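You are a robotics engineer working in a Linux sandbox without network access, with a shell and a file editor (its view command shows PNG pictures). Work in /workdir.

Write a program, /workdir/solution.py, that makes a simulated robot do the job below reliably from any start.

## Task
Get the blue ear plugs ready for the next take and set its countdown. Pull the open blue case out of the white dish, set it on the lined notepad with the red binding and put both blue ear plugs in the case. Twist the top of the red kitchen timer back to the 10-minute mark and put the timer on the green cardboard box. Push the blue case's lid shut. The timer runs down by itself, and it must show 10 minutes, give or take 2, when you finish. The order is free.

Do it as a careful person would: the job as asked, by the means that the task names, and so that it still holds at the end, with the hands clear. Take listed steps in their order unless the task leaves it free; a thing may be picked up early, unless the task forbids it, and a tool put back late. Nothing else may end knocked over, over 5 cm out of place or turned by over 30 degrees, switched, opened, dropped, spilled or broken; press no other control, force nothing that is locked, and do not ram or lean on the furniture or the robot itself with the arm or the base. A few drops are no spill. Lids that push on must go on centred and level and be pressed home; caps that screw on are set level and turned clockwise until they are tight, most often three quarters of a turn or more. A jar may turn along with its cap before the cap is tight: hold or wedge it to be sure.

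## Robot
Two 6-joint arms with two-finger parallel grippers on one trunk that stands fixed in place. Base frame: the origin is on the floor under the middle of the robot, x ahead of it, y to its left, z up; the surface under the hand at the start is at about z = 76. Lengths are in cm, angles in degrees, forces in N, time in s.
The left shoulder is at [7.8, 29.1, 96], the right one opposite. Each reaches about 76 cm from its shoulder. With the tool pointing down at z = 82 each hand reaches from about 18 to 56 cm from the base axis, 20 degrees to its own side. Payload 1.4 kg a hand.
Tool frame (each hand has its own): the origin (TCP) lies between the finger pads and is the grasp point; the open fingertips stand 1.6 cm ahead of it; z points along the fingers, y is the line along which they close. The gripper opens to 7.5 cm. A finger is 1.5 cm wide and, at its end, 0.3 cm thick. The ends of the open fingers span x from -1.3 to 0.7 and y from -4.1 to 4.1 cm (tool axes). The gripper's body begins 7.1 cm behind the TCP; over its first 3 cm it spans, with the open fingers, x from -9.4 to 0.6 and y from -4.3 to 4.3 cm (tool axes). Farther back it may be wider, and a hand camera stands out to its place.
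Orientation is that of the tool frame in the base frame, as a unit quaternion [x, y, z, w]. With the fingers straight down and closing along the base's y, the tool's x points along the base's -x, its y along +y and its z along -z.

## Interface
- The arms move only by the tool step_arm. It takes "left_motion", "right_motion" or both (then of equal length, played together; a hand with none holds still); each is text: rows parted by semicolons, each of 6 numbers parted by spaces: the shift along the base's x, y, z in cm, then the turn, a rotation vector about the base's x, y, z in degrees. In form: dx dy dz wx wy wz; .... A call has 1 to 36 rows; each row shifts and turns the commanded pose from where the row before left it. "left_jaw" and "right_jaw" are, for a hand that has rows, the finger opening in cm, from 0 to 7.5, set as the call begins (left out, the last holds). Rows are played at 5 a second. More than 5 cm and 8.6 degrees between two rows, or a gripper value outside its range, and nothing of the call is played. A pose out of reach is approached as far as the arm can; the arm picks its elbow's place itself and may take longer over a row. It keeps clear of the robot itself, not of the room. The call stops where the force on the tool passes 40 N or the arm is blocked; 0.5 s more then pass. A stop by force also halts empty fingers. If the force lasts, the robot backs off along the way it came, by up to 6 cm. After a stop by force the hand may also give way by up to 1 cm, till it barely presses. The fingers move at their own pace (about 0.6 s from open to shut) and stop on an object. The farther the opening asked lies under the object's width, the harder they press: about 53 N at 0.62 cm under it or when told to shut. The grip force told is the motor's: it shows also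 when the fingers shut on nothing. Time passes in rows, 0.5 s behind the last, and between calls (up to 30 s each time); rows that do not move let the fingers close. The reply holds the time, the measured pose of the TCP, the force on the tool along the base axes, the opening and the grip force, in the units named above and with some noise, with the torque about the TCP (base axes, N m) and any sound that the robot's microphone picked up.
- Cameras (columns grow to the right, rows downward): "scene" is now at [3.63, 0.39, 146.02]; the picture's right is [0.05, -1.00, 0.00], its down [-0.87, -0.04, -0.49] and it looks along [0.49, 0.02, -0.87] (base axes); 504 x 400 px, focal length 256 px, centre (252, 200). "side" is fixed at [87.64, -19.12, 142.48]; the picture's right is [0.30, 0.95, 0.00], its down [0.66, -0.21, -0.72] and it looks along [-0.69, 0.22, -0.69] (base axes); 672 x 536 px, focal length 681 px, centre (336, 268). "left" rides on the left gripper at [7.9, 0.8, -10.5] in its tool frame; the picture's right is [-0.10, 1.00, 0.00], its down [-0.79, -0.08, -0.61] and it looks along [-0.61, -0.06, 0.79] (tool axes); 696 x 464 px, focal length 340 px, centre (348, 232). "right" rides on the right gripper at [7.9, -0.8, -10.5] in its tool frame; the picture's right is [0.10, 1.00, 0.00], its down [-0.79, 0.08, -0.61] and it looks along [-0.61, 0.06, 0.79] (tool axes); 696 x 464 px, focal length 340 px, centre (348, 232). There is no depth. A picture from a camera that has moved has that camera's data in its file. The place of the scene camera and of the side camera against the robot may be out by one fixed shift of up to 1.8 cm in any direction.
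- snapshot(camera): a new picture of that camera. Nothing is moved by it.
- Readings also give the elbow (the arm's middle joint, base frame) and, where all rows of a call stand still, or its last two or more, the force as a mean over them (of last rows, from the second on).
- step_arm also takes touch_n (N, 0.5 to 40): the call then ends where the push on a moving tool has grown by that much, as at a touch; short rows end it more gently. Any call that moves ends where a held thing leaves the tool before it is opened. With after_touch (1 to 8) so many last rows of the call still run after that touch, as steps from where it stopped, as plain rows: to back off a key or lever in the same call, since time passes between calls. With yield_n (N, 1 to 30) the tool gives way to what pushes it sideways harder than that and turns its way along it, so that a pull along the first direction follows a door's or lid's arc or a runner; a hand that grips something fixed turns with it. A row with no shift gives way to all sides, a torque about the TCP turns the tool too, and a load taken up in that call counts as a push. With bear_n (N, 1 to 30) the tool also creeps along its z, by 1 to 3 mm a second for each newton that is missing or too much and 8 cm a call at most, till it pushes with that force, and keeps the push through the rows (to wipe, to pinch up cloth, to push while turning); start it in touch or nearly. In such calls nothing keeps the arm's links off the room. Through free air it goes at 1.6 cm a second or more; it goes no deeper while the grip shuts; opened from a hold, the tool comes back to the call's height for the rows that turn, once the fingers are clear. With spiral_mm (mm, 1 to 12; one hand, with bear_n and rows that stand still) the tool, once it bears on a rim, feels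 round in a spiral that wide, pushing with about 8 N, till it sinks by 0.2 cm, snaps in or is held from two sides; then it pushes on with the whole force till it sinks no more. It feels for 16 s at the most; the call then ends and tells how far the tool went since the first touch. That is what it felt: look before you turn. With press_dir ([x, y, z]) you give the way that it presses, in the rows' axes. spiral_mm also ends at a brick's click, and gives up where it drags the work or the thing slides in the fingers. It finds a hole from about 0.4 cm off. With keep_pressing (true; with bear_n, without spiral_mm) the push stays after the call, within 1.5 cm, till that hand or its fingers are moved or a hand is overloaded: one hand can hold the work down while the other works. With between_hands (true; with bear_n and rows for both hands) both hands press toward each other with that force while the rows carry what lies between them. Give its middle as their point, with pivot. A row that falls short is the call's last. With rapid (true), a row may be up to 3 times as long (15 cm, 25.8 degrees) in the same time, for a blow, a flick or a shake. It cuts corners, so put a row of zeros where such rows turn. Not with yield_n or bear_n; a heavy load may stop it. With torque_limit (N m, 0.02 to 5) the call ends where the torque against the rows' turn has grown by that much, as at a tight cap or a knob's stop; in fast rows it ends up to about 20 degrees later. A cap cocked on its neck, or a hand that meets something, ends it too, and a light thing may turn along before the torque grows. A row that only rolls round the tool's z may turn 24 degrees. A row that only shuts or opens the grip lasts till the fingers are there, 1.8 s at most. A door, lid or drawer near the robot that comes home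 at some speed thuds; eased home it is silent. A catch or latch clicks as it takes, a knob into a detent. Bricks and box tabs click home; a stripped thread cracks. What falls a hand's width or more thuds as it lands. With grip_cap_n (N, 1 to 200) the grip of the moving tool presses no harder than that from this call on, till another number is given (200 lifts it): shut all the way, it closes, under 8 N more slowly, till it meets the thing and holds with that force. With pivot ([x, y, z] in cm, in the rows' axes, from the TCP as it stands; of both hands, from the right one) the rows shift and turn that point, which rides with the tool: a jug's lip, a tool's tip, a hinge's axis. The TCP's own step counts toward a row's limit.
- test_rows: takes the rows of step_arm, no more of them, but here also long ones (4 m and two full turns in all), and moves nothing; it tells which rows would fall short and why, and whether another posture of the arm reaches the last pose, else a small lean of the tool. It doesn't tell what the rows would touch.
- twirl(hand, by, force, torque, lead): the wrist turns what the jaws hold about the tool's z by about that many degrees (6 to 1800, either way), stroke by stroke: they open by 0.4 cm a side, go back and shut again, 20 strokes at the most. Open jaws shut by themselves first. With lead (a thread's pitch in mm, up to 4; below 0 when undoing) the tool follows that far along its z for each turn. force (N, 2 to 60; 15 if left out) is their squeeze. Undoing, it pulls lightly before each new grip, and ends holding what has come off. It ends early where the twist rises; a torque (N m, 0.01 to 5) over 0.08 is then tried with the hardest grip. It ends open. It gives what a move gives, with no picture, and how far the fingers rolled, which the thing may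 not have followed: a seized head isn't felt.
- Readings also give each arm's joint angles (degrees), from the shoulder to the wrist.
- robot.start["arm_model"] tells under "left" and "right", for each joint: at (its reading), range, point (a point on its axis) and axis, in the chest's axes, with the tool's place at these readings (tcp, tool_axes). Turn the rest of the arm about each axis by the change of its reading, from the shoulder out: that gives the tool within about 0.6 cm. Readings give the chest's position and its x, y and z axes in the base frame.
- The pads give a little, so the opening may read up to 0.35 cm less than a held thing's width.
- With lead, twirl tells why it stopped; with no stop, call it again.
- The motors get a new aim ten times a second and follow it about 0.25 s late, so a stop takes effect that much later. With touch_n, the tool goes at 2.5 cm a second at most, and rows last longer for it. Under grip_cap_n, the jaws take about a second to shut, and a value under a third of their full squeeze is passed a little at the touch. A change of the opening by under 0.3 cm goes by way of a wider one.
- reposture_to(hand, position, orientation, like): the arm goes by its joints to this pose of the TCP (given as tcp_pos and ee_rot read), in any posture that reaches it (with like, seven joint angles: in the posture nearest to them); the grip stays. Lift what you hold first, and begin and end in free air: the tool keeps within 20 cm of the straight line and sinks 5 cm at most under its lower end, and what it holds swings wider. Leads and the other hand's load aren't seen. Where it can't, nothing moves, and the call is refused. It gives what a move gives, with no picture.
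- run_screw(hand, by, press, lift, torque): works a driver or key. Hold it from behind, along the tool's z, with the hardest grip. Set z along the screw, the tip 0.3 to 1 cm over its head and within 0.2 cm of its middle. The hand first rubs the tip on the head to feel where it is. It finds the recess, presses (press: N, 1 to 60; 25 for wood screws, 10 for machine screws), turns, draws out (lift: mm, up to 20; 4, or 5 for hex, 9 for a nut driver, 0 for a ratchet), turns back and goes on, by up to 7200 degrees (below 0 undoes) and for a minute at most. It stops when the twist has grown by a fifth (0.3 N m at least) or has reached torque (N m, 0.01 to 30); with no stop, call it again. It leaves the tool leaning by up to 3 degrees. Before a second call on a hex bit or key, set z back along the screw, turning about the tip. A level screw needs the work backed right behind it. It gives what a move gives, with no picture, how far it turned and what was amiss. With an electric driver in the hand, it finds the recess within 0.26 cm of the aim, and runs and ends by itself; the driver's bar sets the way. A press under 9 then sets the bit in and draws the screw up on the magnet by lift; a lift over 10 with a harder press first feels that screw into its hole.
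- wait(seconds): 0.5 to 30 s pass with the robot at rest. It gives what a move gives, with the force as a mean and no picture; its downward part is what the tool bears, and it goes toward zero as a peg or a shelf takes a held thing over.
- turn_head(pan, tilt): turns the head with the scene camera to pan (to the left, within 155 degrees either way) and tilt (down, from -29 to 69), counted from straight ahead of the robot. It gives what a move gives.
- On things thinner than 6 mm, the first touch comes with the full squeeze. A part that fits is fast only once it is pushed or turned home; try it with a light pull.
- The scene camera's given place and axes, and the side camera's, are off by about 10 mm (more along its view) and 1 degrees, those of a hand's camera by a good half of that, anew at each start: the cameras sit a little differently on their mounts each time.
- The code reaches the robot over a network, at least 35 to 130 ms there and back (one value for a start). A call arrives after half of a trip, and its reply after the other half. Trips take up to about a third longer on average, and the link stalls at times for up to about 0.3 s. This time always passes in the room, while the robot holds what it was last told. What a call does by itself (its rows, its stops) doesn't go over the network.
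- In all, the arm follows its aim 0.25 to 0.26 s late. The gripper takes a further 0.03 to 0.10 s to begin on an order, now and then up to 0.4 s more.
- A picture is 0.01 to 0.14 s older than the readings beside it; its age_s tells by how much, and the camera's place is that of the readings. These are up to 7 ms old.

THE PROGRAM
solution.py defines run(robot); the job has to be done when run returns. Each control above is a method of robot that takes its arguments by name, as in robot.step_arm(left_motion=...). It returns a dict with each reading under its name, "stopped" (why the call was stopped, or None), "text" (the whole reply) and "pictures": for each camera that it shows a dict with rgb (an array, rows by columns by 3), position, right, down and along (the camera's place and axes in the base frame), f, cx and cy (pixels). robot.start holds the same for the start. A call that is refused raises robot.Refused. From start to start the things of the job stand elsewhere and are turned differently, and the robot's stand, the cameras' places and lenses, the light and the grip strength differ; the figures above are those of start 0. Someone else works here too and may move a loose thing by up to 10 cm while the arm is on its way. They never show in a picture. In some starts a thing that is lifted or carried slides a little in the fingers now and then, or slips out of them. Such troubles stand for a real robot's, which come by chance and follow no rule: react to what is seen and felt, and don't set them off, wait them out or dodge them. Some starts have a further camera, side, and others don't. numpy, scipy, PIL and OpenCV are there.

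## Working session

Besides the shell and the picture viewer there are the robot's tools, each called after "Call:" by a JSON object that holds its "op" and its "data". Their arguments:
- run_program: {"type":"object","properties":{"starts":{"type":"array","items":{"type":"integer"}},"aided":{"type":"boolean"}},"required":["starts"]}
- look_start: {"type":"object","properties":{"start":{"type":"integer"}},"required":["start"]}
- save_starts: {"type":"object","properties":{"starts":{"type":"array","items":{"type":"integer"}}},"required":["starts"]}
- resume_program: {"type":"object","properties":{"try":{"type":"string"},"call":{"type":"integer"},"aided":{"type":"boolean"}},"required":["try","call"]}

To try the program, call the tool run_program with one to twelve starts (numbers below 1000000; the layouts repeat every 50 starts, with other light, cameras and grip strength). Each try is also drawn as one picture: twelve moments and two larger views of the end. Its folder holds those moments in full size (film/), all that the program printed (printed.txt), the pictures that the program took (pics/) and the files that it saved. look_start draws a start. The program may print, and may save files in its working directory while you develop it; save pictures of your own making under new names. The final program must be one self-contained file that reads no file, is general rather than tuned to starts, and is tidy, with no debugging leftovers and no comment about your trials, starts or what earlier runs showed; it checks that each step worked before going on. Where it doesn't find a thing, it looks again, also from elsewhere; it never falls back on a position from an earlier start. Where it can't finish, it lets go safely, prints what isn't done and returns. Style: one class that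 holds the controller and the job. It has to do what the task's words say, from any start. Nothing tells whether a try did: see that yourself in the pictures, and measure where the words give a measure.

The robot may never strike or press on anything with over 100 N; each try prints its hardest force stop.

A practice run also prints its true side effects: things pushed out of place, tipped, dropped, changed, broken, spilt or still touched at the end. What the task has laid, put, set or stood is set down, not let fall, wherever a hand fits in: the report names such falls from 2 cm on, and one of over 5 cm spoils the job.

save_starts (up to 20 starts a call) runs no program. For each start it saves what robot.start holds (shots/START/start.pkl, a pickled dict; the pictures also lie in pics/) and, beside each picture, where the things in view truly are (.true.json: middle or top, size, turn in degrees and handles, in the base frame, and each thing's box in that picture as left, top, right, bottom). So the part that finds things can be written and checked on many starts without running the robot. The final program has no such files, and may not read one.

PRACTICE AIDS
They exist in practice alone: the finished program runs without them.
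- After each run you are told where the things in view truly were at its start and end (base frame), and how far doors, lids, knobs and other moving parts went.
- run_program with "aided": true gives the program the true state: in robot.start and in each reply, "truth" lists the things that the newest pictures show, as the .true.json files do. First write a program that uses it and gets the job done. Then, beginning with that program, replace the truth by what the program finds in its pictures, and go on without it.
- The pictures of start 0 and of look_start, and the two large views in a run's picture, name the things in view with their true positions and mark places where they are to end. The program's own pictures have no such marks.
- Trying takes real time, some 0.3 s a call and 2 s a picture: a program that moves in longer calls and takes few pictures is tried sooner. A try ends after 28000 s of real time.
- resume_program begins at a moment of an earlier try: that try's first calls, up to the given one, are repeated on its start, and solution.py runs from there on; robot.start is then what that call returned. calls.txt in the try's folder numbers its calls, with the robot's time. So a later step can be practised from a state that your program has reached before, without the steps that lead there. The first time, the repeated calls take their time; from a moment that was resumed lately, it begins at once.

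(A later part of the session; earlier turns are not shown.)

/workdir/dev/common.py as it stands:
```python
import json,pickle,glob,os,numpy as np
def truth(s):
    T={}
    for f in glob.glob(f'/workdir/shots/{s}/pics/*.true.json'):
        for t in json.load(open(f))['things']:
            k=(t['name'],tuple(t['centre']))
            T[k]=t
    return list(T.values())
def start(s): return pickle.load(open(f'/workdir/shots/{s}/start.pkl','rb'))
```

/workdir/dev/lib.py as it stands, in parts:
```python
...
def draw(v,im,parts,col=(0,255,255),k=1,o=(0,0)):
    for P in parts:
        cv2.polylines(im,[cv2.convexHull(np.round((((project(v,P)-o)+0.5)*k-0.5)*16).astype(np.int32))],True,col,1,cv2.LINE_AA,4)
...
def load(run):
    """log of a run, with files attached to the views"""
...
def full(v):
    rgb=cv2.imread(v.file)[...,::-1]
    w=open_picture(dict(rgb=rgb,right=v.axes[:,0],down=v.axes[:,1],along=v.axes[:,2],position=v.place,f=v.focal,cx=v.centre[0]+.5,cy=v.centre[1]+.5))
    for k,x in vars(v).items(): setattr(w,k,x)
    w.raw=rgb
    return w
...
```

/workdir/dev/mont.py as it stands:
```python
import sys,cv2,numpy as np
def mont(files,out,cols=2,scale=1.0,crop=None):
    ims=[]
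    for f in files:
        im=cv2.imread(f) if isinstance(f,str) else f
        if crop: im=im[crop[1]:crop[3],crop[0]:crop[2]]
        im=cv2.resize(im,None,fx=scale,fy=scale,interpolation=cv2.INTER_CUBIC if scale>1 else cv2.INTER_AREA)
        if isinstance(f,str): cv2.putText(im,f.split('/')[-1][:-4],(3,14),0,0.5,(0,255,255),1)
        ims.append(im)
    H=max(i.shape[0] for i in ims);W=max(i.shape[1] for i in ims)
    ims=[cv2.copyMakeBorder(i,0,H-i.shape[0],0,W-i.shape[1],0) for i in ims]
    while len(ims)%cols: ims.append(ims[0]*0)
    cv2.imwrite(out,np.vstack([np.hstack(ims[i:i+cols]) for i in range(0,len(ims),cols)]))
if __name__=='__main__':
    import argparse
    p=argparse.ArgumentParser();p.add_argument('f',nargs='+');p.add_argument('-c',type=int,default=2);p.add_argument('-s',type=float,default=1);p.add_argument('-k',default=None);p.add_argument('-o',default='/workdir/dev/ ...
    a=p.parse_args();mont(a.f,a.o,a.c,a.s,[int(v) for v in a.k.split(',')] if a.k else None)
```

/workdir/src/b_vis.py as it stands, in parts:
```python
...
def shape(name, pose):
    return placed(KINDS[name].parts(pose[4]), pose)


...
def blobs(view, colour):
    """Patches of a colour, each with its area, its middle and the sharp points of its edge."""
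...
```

```bash
cd /workdir && cat > dev/w.sh <<'E'
#!/bin/bash
# w.sh run from to
sed -n "/#$2 /,/#$3 /p" /workdir/runs/$1/out.txt | sed 's/array//g; s/  */ /g; s/\b0\././g; s/np.float64//g; s/\[ /[/g; s/ \]/]/g; s/,//g; s/ e \[[^]]*\]//; s/hand out of reach approached as far as the arm can//' | grep -v 'choose get there (0 0) 0' | cut -c1-${4:-220}
E
chmod +x dev/w.sh; dev/w.sh 016_start4 128 135; echo; dev/w.sh 016_start7 42 51; echo;  dev/w.sh 016_start7 61 65; echo; dev/w.sh 016_start16 7 10; dev/w.sh 016_start16 111 115; echo; dev/w.sh 016_start26 72 82;  dev/w.sh 016_start26 108 112; echo; dev/w.sh 016_start39 47 56; cd dev; python3 - <<'E'
from lib import *
ims=[]
for r,n in (('016_start4',134),('016_start16',114),('016_start16',119),('016_start26',110)):
    L=load(r);v=full(L['by'][n]);im=cv2.imread(v.file)
    draw(v,im,shape('timer',v.est['timer']))
    for b in blobs(v,'red'):
        for p in b.edge: cv2.circle(im,tuple(p.round().astype(int)),1,(0,255,0),-1)
    ims.append(im)
mont(ims,'m.png',2)
E
```

```text
#128 t=167.7 r [46.12 -20.51 86.09] y13 l0 F [-.7 .6 -2.3] gap 7.48 .0 
STEP move_timer
 choose reach the box ('right' 10 42) 42
 choose grasp the timer (0) 1
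#129 t=172.0 r [66.74 -19.03 87.78] y10 l41 F [-12.6 -1.9 -1.3] gap 7.48 .0 
 #130 look right box(2) plugs [] .2s
#131 t=175.0 r [43.26 -20.24 85.01] y0 l42 F [5.5 .2 -.5] gap 7.48 .0 
 #132 look right tim(1) dis(1) plugs [] .2s
#133 t=177.2 r [45.05 -20.3 79.25] y-0 l42 F [-5.7 -.4 3.1] gap 7.48 .0 
 settle [-.11 -.02 -.27]
#134 t=177.9 r [45.12 -20.25 79.38] y-0 l41 F [.7 .5 -4.8] gap 7.48 .0 
 settle [-.03 .04 -.14]
PRINT Setback: the timer is not to be seen where it was
#136 t=183.1 r [26.92 -48.35 101.98] y29 l8 F [-3.5 3.0 -5.1] gap 7.48 .2 
 #137 look scene not(0) box(0) tim(1) dis(0) cas(0) plugs [] .2s
STEP move_timer
 choose reach the box ('right' 10 42) 42
 choose grasp the timer (0) 1
#138 t=189.9 r [66.96 -19.02 88.19] y10 l42 F [-12.6 -2.8 -1.7] gap 7.48 .0 
 #139 look right box(2) plugs [] .1s
#140 t=192.5 r [43.36 -20.12 85.13] y0 l42 F [5.4 .7 -1.3] gap 7.48 .1 
 #141 look right tim(1) dis(1) plugs [] .3s
#142 t=194.8 r [45.05 -20.35 79.36] y-0 l42 F [-3.4 -.7 2.0] gap 7.48 .2 
 settle [-.11 -.08 -.15]
PRINT Setback: the timer is not to be seen where it was
#144 t=200.0 r [26.85 -48.43 102.01] y29 l7 F [2.8 .4 -.3] gap 7.48 .0 
 #145 look scene not(0) box(0) tim(0) dis(0) cas(0) plugs [] .3s
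STEP move_timer
 choose reach the box ('right' 10 42) 42
 choose grasp the timer (0) 1
#146 t=208.5 r [67.03 -19.11 88.12] y10 l42 F [-12.2 -2.9 -2.2] gap 7.48 .1 
 #147 look right box(2) plugs [] .2s
#148 t=211.2 r [43.32 -20.2 85.24] y0 l42 F [4.1 -.2 .4] gap 7.48 .0 
 #149 look right tim(1) dis(1) plugs [] .3s
#150 t=213.6 r [45.13 -20.39 79.4] y0 l42 F [-3.8 -.8 2.0] gap 7.48 .0 
 settle [-.04 -.12 -.11]
PRINT Setback: the timer is not to be seen where it was
#152 t=218.8 r [26.84 -48.41 101.96] y29 l7 F [-1.2 3.2 -4.9] gap 7.48 .2 
 #153 look scene not(0) box(0) tim(0) dis(0) cas(0) plugs [] .3s
STEP move_timer
 choose reach the box ('right' 10 42) 42
 choose grasp the timer (0) 1
#154 t=227.0 r [66.91 -19.33 88.19] y10 l42 F [-13.7 -4.1 -1.1] gap 7.48 .0 
 #155 look right box(1) plugs [] .1s
#156 t=229.7 r [43.42 -20.17 85.33] y0 l42 F [4.8 .3 .0] gap 7.48 .2 
 #157 look right tim(0) dis(1) plugs [] .3s
#158 t=231.9 r [45.05 -20.49 79.33] y0 l42 F [-5.5 .3 2.8] gap 7.48 .2 
 settle [-.12 -.21 -.17]
#159 t=232.7 r [45.27 -20.22 79.58] y0 l42 F [2.3 .4 -3.4] gap 7.48 .0 
 settle [.1 .06 .08]
PRINT Setback: the timer is not to be seen where it was
#161 t=237.9 r [26.81 -48.42 102.] y29 l7 F [-.3 .3 -2.3] gap 7.48 .1 
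 #162 look scene not(0) box(0) tim(0) dis(0) cas(0) plugs [] .2s
STEP twist_timer
 choose twist the timer ('right' 0 0) 7
#163 t=241.6 r [46.16 -20.32 85.47] y4 l0 F [-7.2 -1.2 -.2] gap 7.48 .1 
 #164 look right box(1) tim(1) dis(1) cas(1) plugs [] .3s
#165 t=243.4 r [46.37 -20.29 82.09] y4 l1 F [.9 .1 1.2] gap 7.48 .1 
 settle [.09 -.05 .18]
#166 t=244.2 r [46.33 -20.32 82.05] y4 l0 F [-2.9 -2.3 1.4] gap 7.48 .0 
 settle [.05 -.08 .13]
 #167 look right box(0) tim(0) plugs [] .2s
#168 t=245.1 r [46.4 -20.43 82.08] y4 l0 F [4.3 1.0 -.6] gap 7.48 .0 
#169 t=246.3 r [46.33 -20.32 82.08] y4 l0 F [-3.0 -1.9 .4] gap 6.08 33.9 
#170 t=249.7 r [46.35 -20.28 81.93] y-3 l0 F [-.2 .2 10.1] gap 6.08 33.9 
#171 t=250.4 r [46.31 -20.32 82.08] y-3 l0 F [-4.0 -.7 .6] gap 6.08 34.0 
#172 t=251.4 r [46.31 -20.26 82.05] y-3 l0 F [-4.5 -.2 .7] gap 7.47 .1 
 #173 look right box(1) tim(0) plugs [] .3s
 dial {'mark': (180.0) 'past': (.25) 'q': (.8110679273539799) 'tens': ([.15 .67 .26 .25 .33 .14])}
 TRUE timer [46.0 -20.0 77.7] -90.0 0 | dial [46.0 -20.0 80.8] 60.9
#174 t=252.9 r [46.37 -20.26 86.15] y-3 l0 F [.4 .0 -2.6] gap 7.47 .1 
STEP move_timer
 choose reach the box ('right' 10 42) 42
 choose grasp the timer (0) 1
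#175 t=257.6 r [66.99 -18.72 88.17] y10 l42 F [-14.0 -2.0 -1.8] gap 7.47 .1 
 #176 look right box(2) plugs [] .1s
#177 t=260.2 r [43.45 -20.16 85.18] y0 l42 F [5.2 1.5 -1.3] gap 7.47 .0 
 #178 look right tim(0) dis(1) plugs [] .2s
#179 t=262.5 r [45.17 -20.12 79.38] y0 l42 F [-3.7 -.8 3.3] gap 7.47 .1 
 settle [-.02 .13 -.13]
PRINT Setback: the timer is not to be seen where it was
#181 t=267.6 r [26.91 -48.47 102.12] y29 l7 F [.7 .9 -4.1] gap 7.47 .1 
 #182 look scene not(0) box(0) tim(0) dis(0) cas(0) plugs [] .3s
STEP move_timer
 choose reach the box ('right' 10 42) 42
 choose grasp the timer (0) 1
#183 t=275.3 r [67.18 -18.97 88.37] y10 l42 F [-14.6 -2.2 -2.3] gap 7.47 .1 
 #184 look right box(1) plugs [] .2s
#185 t=278.1 r [43.2 -20.04 85.16] y1 l42 F [5.3 1.1 -1.5] gap 7.47 .1 
 #186 look right tim(1) dis(1) plugs [] .2s
#187 t=280.3 r [45.06 -20.29 79.4] y-0 l42 F [-1.8 -.6 1.6] gap 7.47 .0 
 settle [-.12 -.03 -.11]
PRINT Setback: the timer is not to be seen where it was
#189 t=285.5 r [26.75 -48.38 102.13] y29 l8 F [.9 .8 -2.6] gap 7.47 .0 
 #190 look scene not(0) box(0) tim(0) dis(0) cas(0) plugs [] .3s
STEP move_timer
 choose reach the box ('right' 10 42) 42
 choose grasp the timer (0) 1
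#191 t=292.4 r [66.79 -19.1 88.23] y10 l42 F [-14.9 -3.4 -1.0] gap 7.47 .0 
 #192 look right box(0) plugs [] .2s
#193 t=295.3 r [43.25 -20.16 85.17] y0 l42 F [3.9 1.5 -.3] gap 7.47 .0 
 #194 look right tim(0) dis(1) plugs [] .3s
#195 t=297.6 r [45.07 -20.27 79.54] y-0 l42 F [-2.2 -1.4 3.5] gap 7.47 .1 
 settle [-.11 -.02 .03]
PRINT Setback: the timer is not to be seen where it was
#197 t=302.8 r [26.92 -48.47 102.01] y29 l8 F [1.2 .6 -2.1] gap 7.47 .1 
 #198 look scene not(0) box(0) tim(0) dis(0) cas(0) plugs [] .3s
STEP twist_timer
 choose twist the timer ('right' 0 0) 7
#199 t=306.8 r [46.38 -20.22 85.29] y3 l-0 F [-9.6 -2.6 -.7] gap 7.47 .1 
 #200 look right box(1) tim(0) dis(0) cas(0) plugs [] .4s
#201 t=308.7 r [46.54 -20.27 82.11] y3 l0 F [3.5 1.4 .9] gap 7.47 .1 
 settle [.28 -.03 .19]
#202 t=309.5 r [46.42 -20.21 81.9] y3 l0 F [1.1 1.0 -1.0] gap 7.47 .0 
 settle [.15 .04 -.02]
#203 t=310.2 r [46.38 -20.22 81.87] y3 l0 F [5.2 .5 -1.4] gap 7.47 .1 
 settle [.12 .02 -.05]
 #204 look right box(0) tim(0) plugs [] .2s
#205 t=311.3 r [46.26 -20.27 81.79] y3 l-0 F [-2.6 -1.2 .9] gap 7.47 .1 
#206 t=312.6 r [46.26 -20.32 81.83] y3 l-0 F [1.0 .2 .3] gap 6.08 33.2 
#207 t=315.8 r [46.27 -20.29 81.74] y-2 l0 F [2.9 -.8 10.4] gap 6.08 32.8 
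#208 t=316.6 r [46.23 -20.22 81.85] y-2 l0 F [.5 -.6 .3] gap 6.08 33.4 
#209 t=317.5 r [46.38 -20.18 81.82] y-2 l1 F [2.5 .8 -.4] gap 7.5 .0 
 #210 look right box(0) tim(0) plugs [] .3s
 dial {'mark': (179.5) 'past': (.0) 'q': (.8147009495696345) 'tens': ([.13 .71 .27 .25 .3  .16])}
 TRUE timer [46.0 -20.0 77.7] -90.0 0 | dial [46.0 -20.0 80.8] 59.9
#211 t=319.1 r [46.32 -20.29 85.68] y-2 l0 F [-5.7 -1.4 -2.2] gap 7.5 .1 
PRINT Not done: the timer is not on the box

#42 t=52.6 r [34.53 12.85 80.17] y-31 l0 F [-6.8 -7.3 -.7] gap .83 7.9 
 settle [-.19 -.11 -.09]
#43 t=53.4 r [34.56 12.86 80.4] y-31 l0 F [-5.4 -6.7 -.2] gap .83 7.9 
 settle [-.16 -.1 .14]
#44 t=54.2 r [34.57 12.89 80.36] y-31 l0 F [-1.0 -.7 1.0] gap .83 7.0 
 settle [-.16 -.08 .1]
#45 t=55.3 r [34.58 12.82 80.03] y-31 l0 F [5.1 5.9 .1] gap .83 7.6 
 settle [-.15 -.15 -.23]
#46 t=56.0 r [34.46 12.62 79.1] y-32 l0 F [-2.0 -2.9 -1.2] gap .83 7.7 
 settle [-.26 -.35 -.46]
#47 t=56.8 r [34.52 12.81 79.48] y-31 l-0 F [-2.9 -3.9 .0] gap .83 7.4 
 settle [-.21 -.15 -.08]
 RELEASE side .5 est [-.1 .24 1.72] true [-.02 .22 1.8] yaw -1 tilt 9
 TRUE plugs [42.7 -3.3 76.6] 158.0 7 | plugs [35.3 12.6 78.5] -32.0 9 | case [35.2 12.4 77.5] -122.0 0 
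#49 t=57.7 r [34.43 12.68 79.3] y-31 l-0 F [2.1 3.1 -.6] gap .83 7.5 
#50 t=58.6 r [34.37 12.66 79.29] y-31 l-0 F [2.8 4.7 -.4] gap 1.33 .0 
 TRUE plugs [42.7 -3.3 76.6] 158.0 7 | plugs [35.0 12.3 77.5] -28.0 33 | case [35.2 12.5 77.5] -122.0 0 
PRINT Setback: the right hand cannot reach that far
#51 t=66.3 r [26.25 -48.28 102.22] y30 l6 F [4.1 -1.1 3.2] gap 1.33 .0 


 #7 look scene not(0) box(1) tim(0) dis(0) cas(1) plugs [] .3s
STEP move_case
 choose grasp the case ('left' -120 35) 162
 choose set the case down (0 0 30) 8
#8 t=17.2 l [60.67 14.05 85.81] y-65 l35 F [-12.9 2.5 -.5] gap 5.4 .1 
 #9 look left cas(13) plugs [([47.7 -4.6]) ([46.5 5.3])] .3s
PRINT Setback: the left hand cannot reach that far
#10 t=24.0 l [26.7 49.61 102.42] y-28 l8 F [4.0 2.1 3.9] gap 5.4 .1 
#111 t=161.3 l [46.62 18.46 83.65] y-22 l10 F [.0 -.2 -.3] gap 7.5 .1 
 #112 look left not(0) box(0) dis(0) cas(0) plugs [] .4s
 EST case [46.46 18.39 76.63 158.25 .9]
 TRUE case [44.5 16.6 77.5] -114.0 0 | lid [44.5 16.5 78.7] -.0 | plugs [44.2 15.8 77.4] 162.0 54 | plugs [44.3 17.0 77.4] 142.0 19 
STEP read_timer
 choose look at the timer ('right' 0 25) 46
#113 t=165.7 l [27.56 49.99 102.26] y-25 l10 F [1.0 -1.5 -2.7] gap 7.5 .1 
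#114 t=169.8 r [47.23 -13.3 85.32] y0 l25 F [-7.9 -4.7 -1.1] gap 7.5 .1 
PRINT Setback: the timer is not to be seen where it was
#116 t=176.2 r [27.36 -48.7 102.27] y30 l6 F [2.9 -1.0 2.0] gap 7.5 .0 
 #117 look scene not(0) box(0) tim(0) dis(0) cas(1) plugs [] .3s
STEP read_timer
 choose look at the timer ('right' 0 25) 46
#118 t=180.8 r [47.36 -13.39 85.2] y0 l25 F [-7.9 -3.8 -.3] gap 7.5 .0 
 #119 look right !tim(45) tim(4) dis(2) plugs [] .3s
PRINT Setback: the timer is no longer where it was
#120 t=187.3 r [27.92 -47.98 102.12] y29 l6 F [1.3 .7 .1] gap 7.5 .1 
 #121 look scene not(0) box(0) tim(2) dis(0) cas(1) plugs [] .2s
STEP read_timer
 choose look at the timer ('right' 0 25) 44
#122 t=191.5 r [45.54 -15. 85.46] y-0 l25 F [-1.5 -.2 1.8] gap 7.5 .0 
 #123 look right tim(1) dis(1) plugs [] .2s
#124 t=193.3 r [46.39 -14.83 82.17] y0 l25 F [-.6 1.7 3.4] gap 7.5 .0 
 settle [.15 .11 -.01]
 #125 look right tim(4) plugs [] .2s
 dial {'mark': (179.0) 'past': (4.25) 'q': (.6512191810910799) 'tens': ([.2  .36 .2  .31 .28 .18])}
 TRUE timer [46.0 -15.0 77.7] -90.0 0 | dial [46.0 -15.0 80.8] 84.8
#126 t=195.0 r [45.51 -15. 85.82] y-0 l25 F [-3.8 -.8 -2.3] gap 7.5 .1 
 choose look at the timer ('right' -60 25) 73
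#127 t=197.7 r [46.07 -13.6 85.75] y-60 l25 F [-4.9 -3.8 -1.3] gap 7.5 .0 
 #128 look right !tim(41) tim(1) plugs [] .2s
#129 t=199.5 r [46.56 -12.87 82.24] y-60 l25 F [.2 .4 1.5] gap 7.5 .1 
 settle [.05 .12 .05]
 #130 look right box(9) tim(0) plugs [] .2s
 dial {'mark': (182.5) 'past': None}
 TRUE timer [46.0 -15.0 77.7] -90.0 0 | dial [46.0 -15.0 80.8] 84.2
#131 t=201.1 r [46.93 -12.21 85.56] y-60 l25 F [-2.5 -2.8 -2.1] gap 7.5 .1 
 choose look at the timer ('right' 60 25) 74
 choose get there (0 0) 1
#132 t=205.9 r [46.95 -14.9 85.68] y60 l24 F [7.2 1.9 .1] gap 7.5 .0 
 #133 look right not(4) !box(45) box(1) !tim(94) tim(1) plugs [] .4s
#134 t=208.1 r [47.76 -16.13 82.2] y60 l25 F [-1.4 -.2 2.6] gap 7.5 .0 
 settle [.01 -.11 -.03]
 #135 look right not(0) box(8) tim(5) plugs [] .4s
 dial {'mark': None 'past': None}
 TRUE timer [46.0 -15.0 77.7] -90.0 0 | dial [46.0 -15.0 80.8] 83.4
#136 t=209.9 r [47.43 -16.62 85.8] y60 l25 F [2.4 1.1 -1.5] gap 7.5 .0 
 choose look at the timer ('right' 120 25) 103
#137 t=212.6 r [48.86 -16.71 85.55] y120 l25 F [-5.9 -.6 -.1] gap 7.5 .1 
 #138 look right not(1) tim(23) dis(3) plugs [] .3s
#139 t=214.8 r [48.9 -15.86 82.07] y120 l25 F [-4.8 -2.6 1.1] gap 7.5 .0 
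 settle [.11 -.15 -.03]
 #140 look right not(2) tim(9) dis(2) plugs [] .3s
 dial {'mark': None 'past': None}
 TRUE timer [46.0 -15.0 77.7] -90.0 0 | dial [46.0 -15.0 80.8] 82.7
#141 t=216.4 r [49.41 -16.35 85.4] y120 l25 F [.7 .6 -2.6] gap 7.5 .0 
 choose look at the timer ('right' 0 25) 106
 choose get there (0 0) 1
#142 t=221.2 r [47.05 -14.97 85.64] y0 l25 F [5.5 2.6 -.1] gap 7.5 .1 
 #143 look right !tim(28) tim(0) dis(1) plugs [] .2s
#144 t=223.3 r [46.73 -14.65 82.15] y0 l25 F [.7 -.7 2.6] gap 7.5 .1 
 settle [. .04 -.06]
 #145 look right tim(4) plugs [] .2s
 dial {'mark': (182.5) 'past': (3.583333333333332) 'q': (.7663931837328953) 'tens': ([.56 1.21 .74 .56 .48 .28])}
 TRUE timer [46.0 -15.0 77.7] -90.0 0 | dial [46.0 -15.0 80.8] 81.8
#146 t=225.0 r [46.07 -14.51 85.66] y0 l25 F [-2.8 -2.4 -1.5] gap 7.5 .1 
STEP twist_timer
 choose twist the timer ('right' 0 0) 0
#147 t=227.0 r [47.52 -14.62 85.63] y-9 l0 F [-6.8 -1.6 -.3] gap 7.5 .1 
 #148 look right box(8) !tim(35) tim(2) dis(15) plugs [] .4s
#149 t=229.0 r [47.68 -14.99 82.72] y-9 l0 F [.3 .8 2.0] gap 7.5 .0 
 settle [.02 -.01 .15]
 #150 look right tim(1) plugs [] .1s
#151 t=230.1 r [47.59 -15.06 82.71] y-9 l0 F [-2.3 -1.2 -.1] gap 7.5 .0 
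#152 t=231.9 r [47.99 -14.81 83.63] y-9 l1 F [3.7 1.8 .7] gap 3.67 .0 stopped in row 1 (right hand): the held thing left the tool; the comma {'stopped in row 1 (right hand)': 'the held thing left the tool; the commanded 
#153 t=232.9 r [47.9 -14.71 83.61] y-9 l1 F [3.5 -.2 1.6] gap .75 .1 
#154 t=234.1 r [47.96 -14.75 83.44] y-9 l1 F [2.3 .7 .7] gap 7.45 .1 
 #155 look right box(3) tim(6) dis(6) plugs [] .2s
 dial {'mark': (181.0) 'past': (3.583333333333332) 'q': (.8285939828342836) 'tens': ([.24 .84 .43 .35 .39 .33])}
 TRUE timer [46.0 -15.0 77.7] -90.0 0 | dial [46.0 -15.0 80.8] 81.1
#156 t=235.8 r [47.8 -14.7 86.94] y-9 l0 F [9.1 2.9 .4] gap 7.45 .2 
STEP twist_timer
 choose twist the timer ('right' 0 0) 0
#157 t=236.7 r [47.62 -14.73 85.58] y-9 l0 F [-3.3 -1.5 1.6] gap 7.45 .2 
 #158 look right box(2) tim(3) dis(4) plugs [] .2s
#159 t=238.5 r [47.54 -14.86 82.09] y-9 l-1 F [.5 .4 .9] gap 7.45 .1 
 settle [-.19 .07 -.19]
#160 t=239.4 r [47.57 -14.85 82.24] y-9 l-1 F [-6.3 -2.4 -.5] gap 7.45 .0 
 settle [-.16 .08 -.04]
#161 t=240.2 r [47.66 -14.83 82.13] y-9 l-0 F [-2.0 -1.2 1.1] gap 7.45 .2 
 settle [-.07 .1 -.15]
#162 t=241.1 r [47.68 -14.87 82.28] y-9 l-1 F [-.7 .4 -.2] gap 7.45 .1 
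 settle [-.05 .06 -.]
 #163 look right tim(3) plugs [] .1s
#164 t=242.3 r [47.7 -14.68 82.22] y-9 l-0 F [3.5 .8 .5] gap 7.45 .1 
#165 t=243.6 r [47.68 -14.73 82.2] y-9 l-1 F [2.8 .8 1.4] gap 6.08 34.0 
#166 t=246.9 r [47.61 -14.8 81.96] y9 l0 F [-4.3 -1.0 11.0] gap 6.08 33.9 
#167 t=247.7 r [47.54 -14.82 82.18] y9 l0 F [-.6 -.6 -.6] gap 6.08 33.5 
#168 t=248.8 r [47.7 -14.8 82.13] y9 l1 F [.9 1.0 1.9] gap 7.5 .0 
 #169 look right tim(4) dis(2) plugs [] .2s
 dial {'mark': (181.5) 'past': (.33333333333333215) 'q': (.6019947759486304) 'tens': ([.1  .35 .12 .11 .22 .13])}
 TRUE timer [45.9 -15.2 77.7] -90.0 0 | dial [45.9 -15.2 80.8] 62.4
#170 t=250.4 r [47.56 -14.97 85.76] y9 l-0 F [7.2 3.5 -.3] gap 7.5 .1 
STEP move_timer
 choose reach the box ('right' 10 14) 15
 choose grasp the timer (0) 1
#171 t=252.1 r [56.87 -17.4 88.64] y10 l14 F [-13.6 -3.0 -3.2] gap 7.5 .0 
 #172 look right box(15) dis(4) plugs [] .2s
#173 t=254.2 r [46.26 -15.27 85.31] y-0 l13 F [6.8 2.0 .2] gap 7.5 .0 
 #174 look right box(3) tim(3) dis(1) plugs [] .2s
#175 t=256.9 r [47.1 -15.26 79.88] y-0 l14 F [3.4 2.1 .9] gap 7.5 .1 
 settle [-.1 -.18 -.22]
#176 t=257.8 r [46.97 -15.22 79.95] y-0 l14 F [-6.4 -2.0 -.9] gap 7.5 .1 
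 settle [-.23 -.14 -.15]
#177 t=258.7 r [47.08 -15.1 80.01] y-0 l13 F [-3.5 -1.8 .9] gap 7.5 .0 
 settle [-.12 -.01 -.09]
 #178 look right tim(5) plugs [] .2s
#179 t=259.9 r [47.25 -15.11 80.14] y-0 l14 F [.3 -.8 .1] gap 7.5 .1 
#180 t=261.4 r [47.25 -14.97 80.13] y-0 l14 F [1.5 -.6 .6] gap 6.12 27.0 
#181 t=262.4 r [46.64 -15.19 81.25] y-0 l12 F [4.4 1.4 -5.9] gap 6.12 27.5 
 choose get there (3 0) 9
#182 t=264.8 r [56.82 -17.58 83.53] y10 l13 F [-9.3 -2.3 -1.2] gap 6.12 27.4 
 #183 look right box(6) dis(8) plugs [] .1s
#184 t=265.9 r [56.86 -17.52 82.83] y10 l13 F [-.6 -.2 -2.8] gap 6.12 27.6 
 settle [-.29 -.08 -.69]
#185 t=266.8 r [56.7 -17.48 82.97] y10 l12 F [.2 .3 -1.8] gap 6.12 27.0 
 settle [-.46 -.04 -.55]
#186 t=267.6 r [56.84 -17.5 82.88] y10 l12 F [-8.7 -.4 -2.3] gap 6.12 27.0 
 settle [-.32 -.06 -.64]
#187 t=268.5 r [56.92 -17.48 83.1] y10 l12 F [-8.3 -1.2 -2.1] gap 6.12 27.2 
 settle [-.24 -.04 -.42]
#188 t=269.4 r [57.16 -17.45 82.74] y10 l14 F [8.5 2.8 .0] gap 6.12 27.3 
#189 t=270.2 r [57.12 -17.43 82.72] y10 l14 F [-1.4 .0 -2.1] gap 6.12 27.0 
#190 t=271.3 r [57.12 -17.41 82.73] y10 l14 F [-2.2 -.2 -1.6] gap 7.5 .1 
#191 t=273.0 r [56.4 -17.45 88.83] y10 l14 F [-8.7 -2.0 -1.7] gap 7.5 .0 
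 #192 look right box(1) tim(0) dis(7) plugs [] .2s
 dial {'mark': (192.0) 'past': (.25) 'q': (.714063034548305) 'tens': ([.07 .68 .32 .35 .23 .25])}
 TRUE timer [55.8 -17.9 80.3] -79.0 0 | dial [55.8 -17.9 83.4] 60.9
#193 t=274.2 l [28.13 49.69 102.26] y-26 l10 F [2.1 .4 3.0] gap 7.5 .0 
#194 t=278.2 r [29.06 -47.2 101.74] y30 l5 F [1.3 1.2 -3.1] gap 7.5 .0 
 #195 look left plugs [] .1s
 #196 look right cas(11) plugs [] .3s
 #197 look scene not(0) box(1) tim(0) dis(0) cas(1) plugs [] .2s
PRINT Done; the timer shows 10.2 minutes.

#72 t=77.7 r [28.34 16.67 79.56] y-31 l-0 F [5.2 6.6 .5] gap .86 8.2 
 settle [.1 .07 -.15]
#73 t=78.4 r [28.33 16.66 79.57] y-31 l-0 F [4.7 5.9 -.7] gap .86 8.5 
 settle [.09 .06 -.15]
 RELEASE side -.5 est [.05 -.39 1.65] true [-.17 -.1 .7] yaw 7 tilt 53
 TRUE plugs [26.9 16.6 78.6] -31.0 11 | plugs [26.9 17.1 77.4] -24.0 53 | case [27.1 17.1 77.5] -121.0 0 
#75 t=79.3 r [28.31 16.66 79.49] y-31 l-0 F [1.4 .7 -.2] gap .86 8.9 
#76 t=80.2 r [28.31 16.66 79.51] y-31 l-0 F [.5 -.5 -.2] gap 1.28 .4 
 TRUE plugs [26.9 16.6 78.3] -24.0 21 | plugs [27.0 17.2 77.4] -25.0 43 | case [27.1 17.1 77.5] -121.0 0 
#77 t=81.8 r [28.32 16.4 83.86] y-32 l-0 F [-3.3 -3.9 -.7] gap 1.26 .1 
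 choose look into the case (60 16) 28
#78 t=84.9 r [28.83 16.72 85.92] y29 l16 F [4.2 9.8 1.2] gap 5.4 .1 
 #79 look right not(16) dis(11) cas(8) plugs [] .3s
 TRUE plugs [26.6 16.0 77.8] -26.0 57 | plugs [26.9 16.9 77.4] -26.0 53 | case [27.0 16.9 77.5] -123.0 0 
STEP swing_lid
 choose swing the lid ('left' 0 20 (47.25989698057191)) 41
#80 t=92.5 r [27.16 -48.95 102.58] y33 l8 F [-3.1 4.3 -3.4] gap 5.4 .0 
#81 t=95.4 l [25.3 24.83 88.11] y-31 l20 F [.4 1.4 4.4] gap 5.4 .1 {'left ': "row 11 (row 11: the arm would meet the robot's body; short by 1.0 cm and 1.0 degrees)"}
PRINT Setback: the left hand was stopped: out of reach
#82 t=99.4 l [27.5 48.56 102.2] y-31 l8 F [-1.7 -2.3 -3.7] gap 5.4 .1 
#108 t=176.7 r [35.41 -10.77 85.15] y0 l26 F [-3.3 -5.1 .2] gap 7.5 .0 
 #109 look right box(1) tim(7) dis(2) plugs [] .2s
#110 t=178.3 r [36.45 -10.31 82.87] y0 l26 F [-.4 -.1 2.2] gap 7.5 .0 
 settle [-.33 -.22 .9]
#111 t=179.1 r [35.95 -10.65 82.16] y0 l27 F [3.3 2.8 -2.2] gap 7.5 .0 
 settle [-.82 -.56 .19]
PRINT Setback: something is in the way of the right hand
#112 t=184.5 r [27.4 -49.2 102.23] y33 l8 F [-.6 2.2 -3.4] gap 7.5 .1 

#47 t=51.7 l [40.64 1.49 85.65] y-40 l-0 F [-8.3 6.4 -.4] gap 5.36 .2 
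 #48 look left not(4) box(2) dis(2) cas(5) plugs [] .3s
 TRUE plugs [38.4 4.1 77.4] 141.0 19 | plugs [20.1 5.9 76.6] -17.0 7 | case [38.2 3.9 77.5] -125.0 0 
STEP pack_plug
 choose look at a plug ('left' 0) 41
#49 t=54.3 l [22.72 5.68 86.45] y-57 l-1 F [-2.1 1.3 -.2] gap 7.52 .0 stopped in row 8 (left hand): the arm was blocked (arm near the robot' {'stops so far': 1 'stopped in row 8 (left hand)': "the arm was blocked (arm ne
PRINT Setback: the left hand was stopped: stopped in row 8 (left hand): the arm was blocked (arm near the robot's body); the commanded pose is now the measured one
#50 t=60.3 l [26.83 48.32 101.89] y-30 l5 F [2.1 .5 .3] gap 7.52 .0 {'stops so far': 1}
 #51 look scene not(0) box(0) tim(0) dis(0) cas(0) plugs [] .1s
STEP pack_plug
 choose look at a plug ('right' 8) 54
#52 t=64.6 r [51.21 -13.53 86.41] y20 l8 F [5.4 1.9 1.6] gap 7.52 .1 {'stops so far': 1}
 #53 look right box(5) dis(4) plugs [] .2s
 choose look at a plug ('left' 0) 41
#54 t=68.8 r [26.43 -47.27 102.46] y33 l6 F [1.8 -.1 .4] gap 7.52 .0 {'stops so far': 1}
#55 t=72.9 l [20.48 7.28 86.76] y-58 l-0 F [-1.1 4.3 .3] gap 7.52 .1 {'left ': "row 17 (row 17: the arm would meet the robot's body; short by .9 cm and 1.0 degrees)" 'stops so far': 1}
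PRINT Setback: the left hand was stopped: out of reach
#56 t=78.8 l [26.6 47.92 101.73] y-30 l5 F [1.3 -.5 2.0] gap 7.52 .1 {'stops so far': 1}Traceback (most recent call last):
  File "<stdin>", line 4, in <module>
KeyError: 134
```

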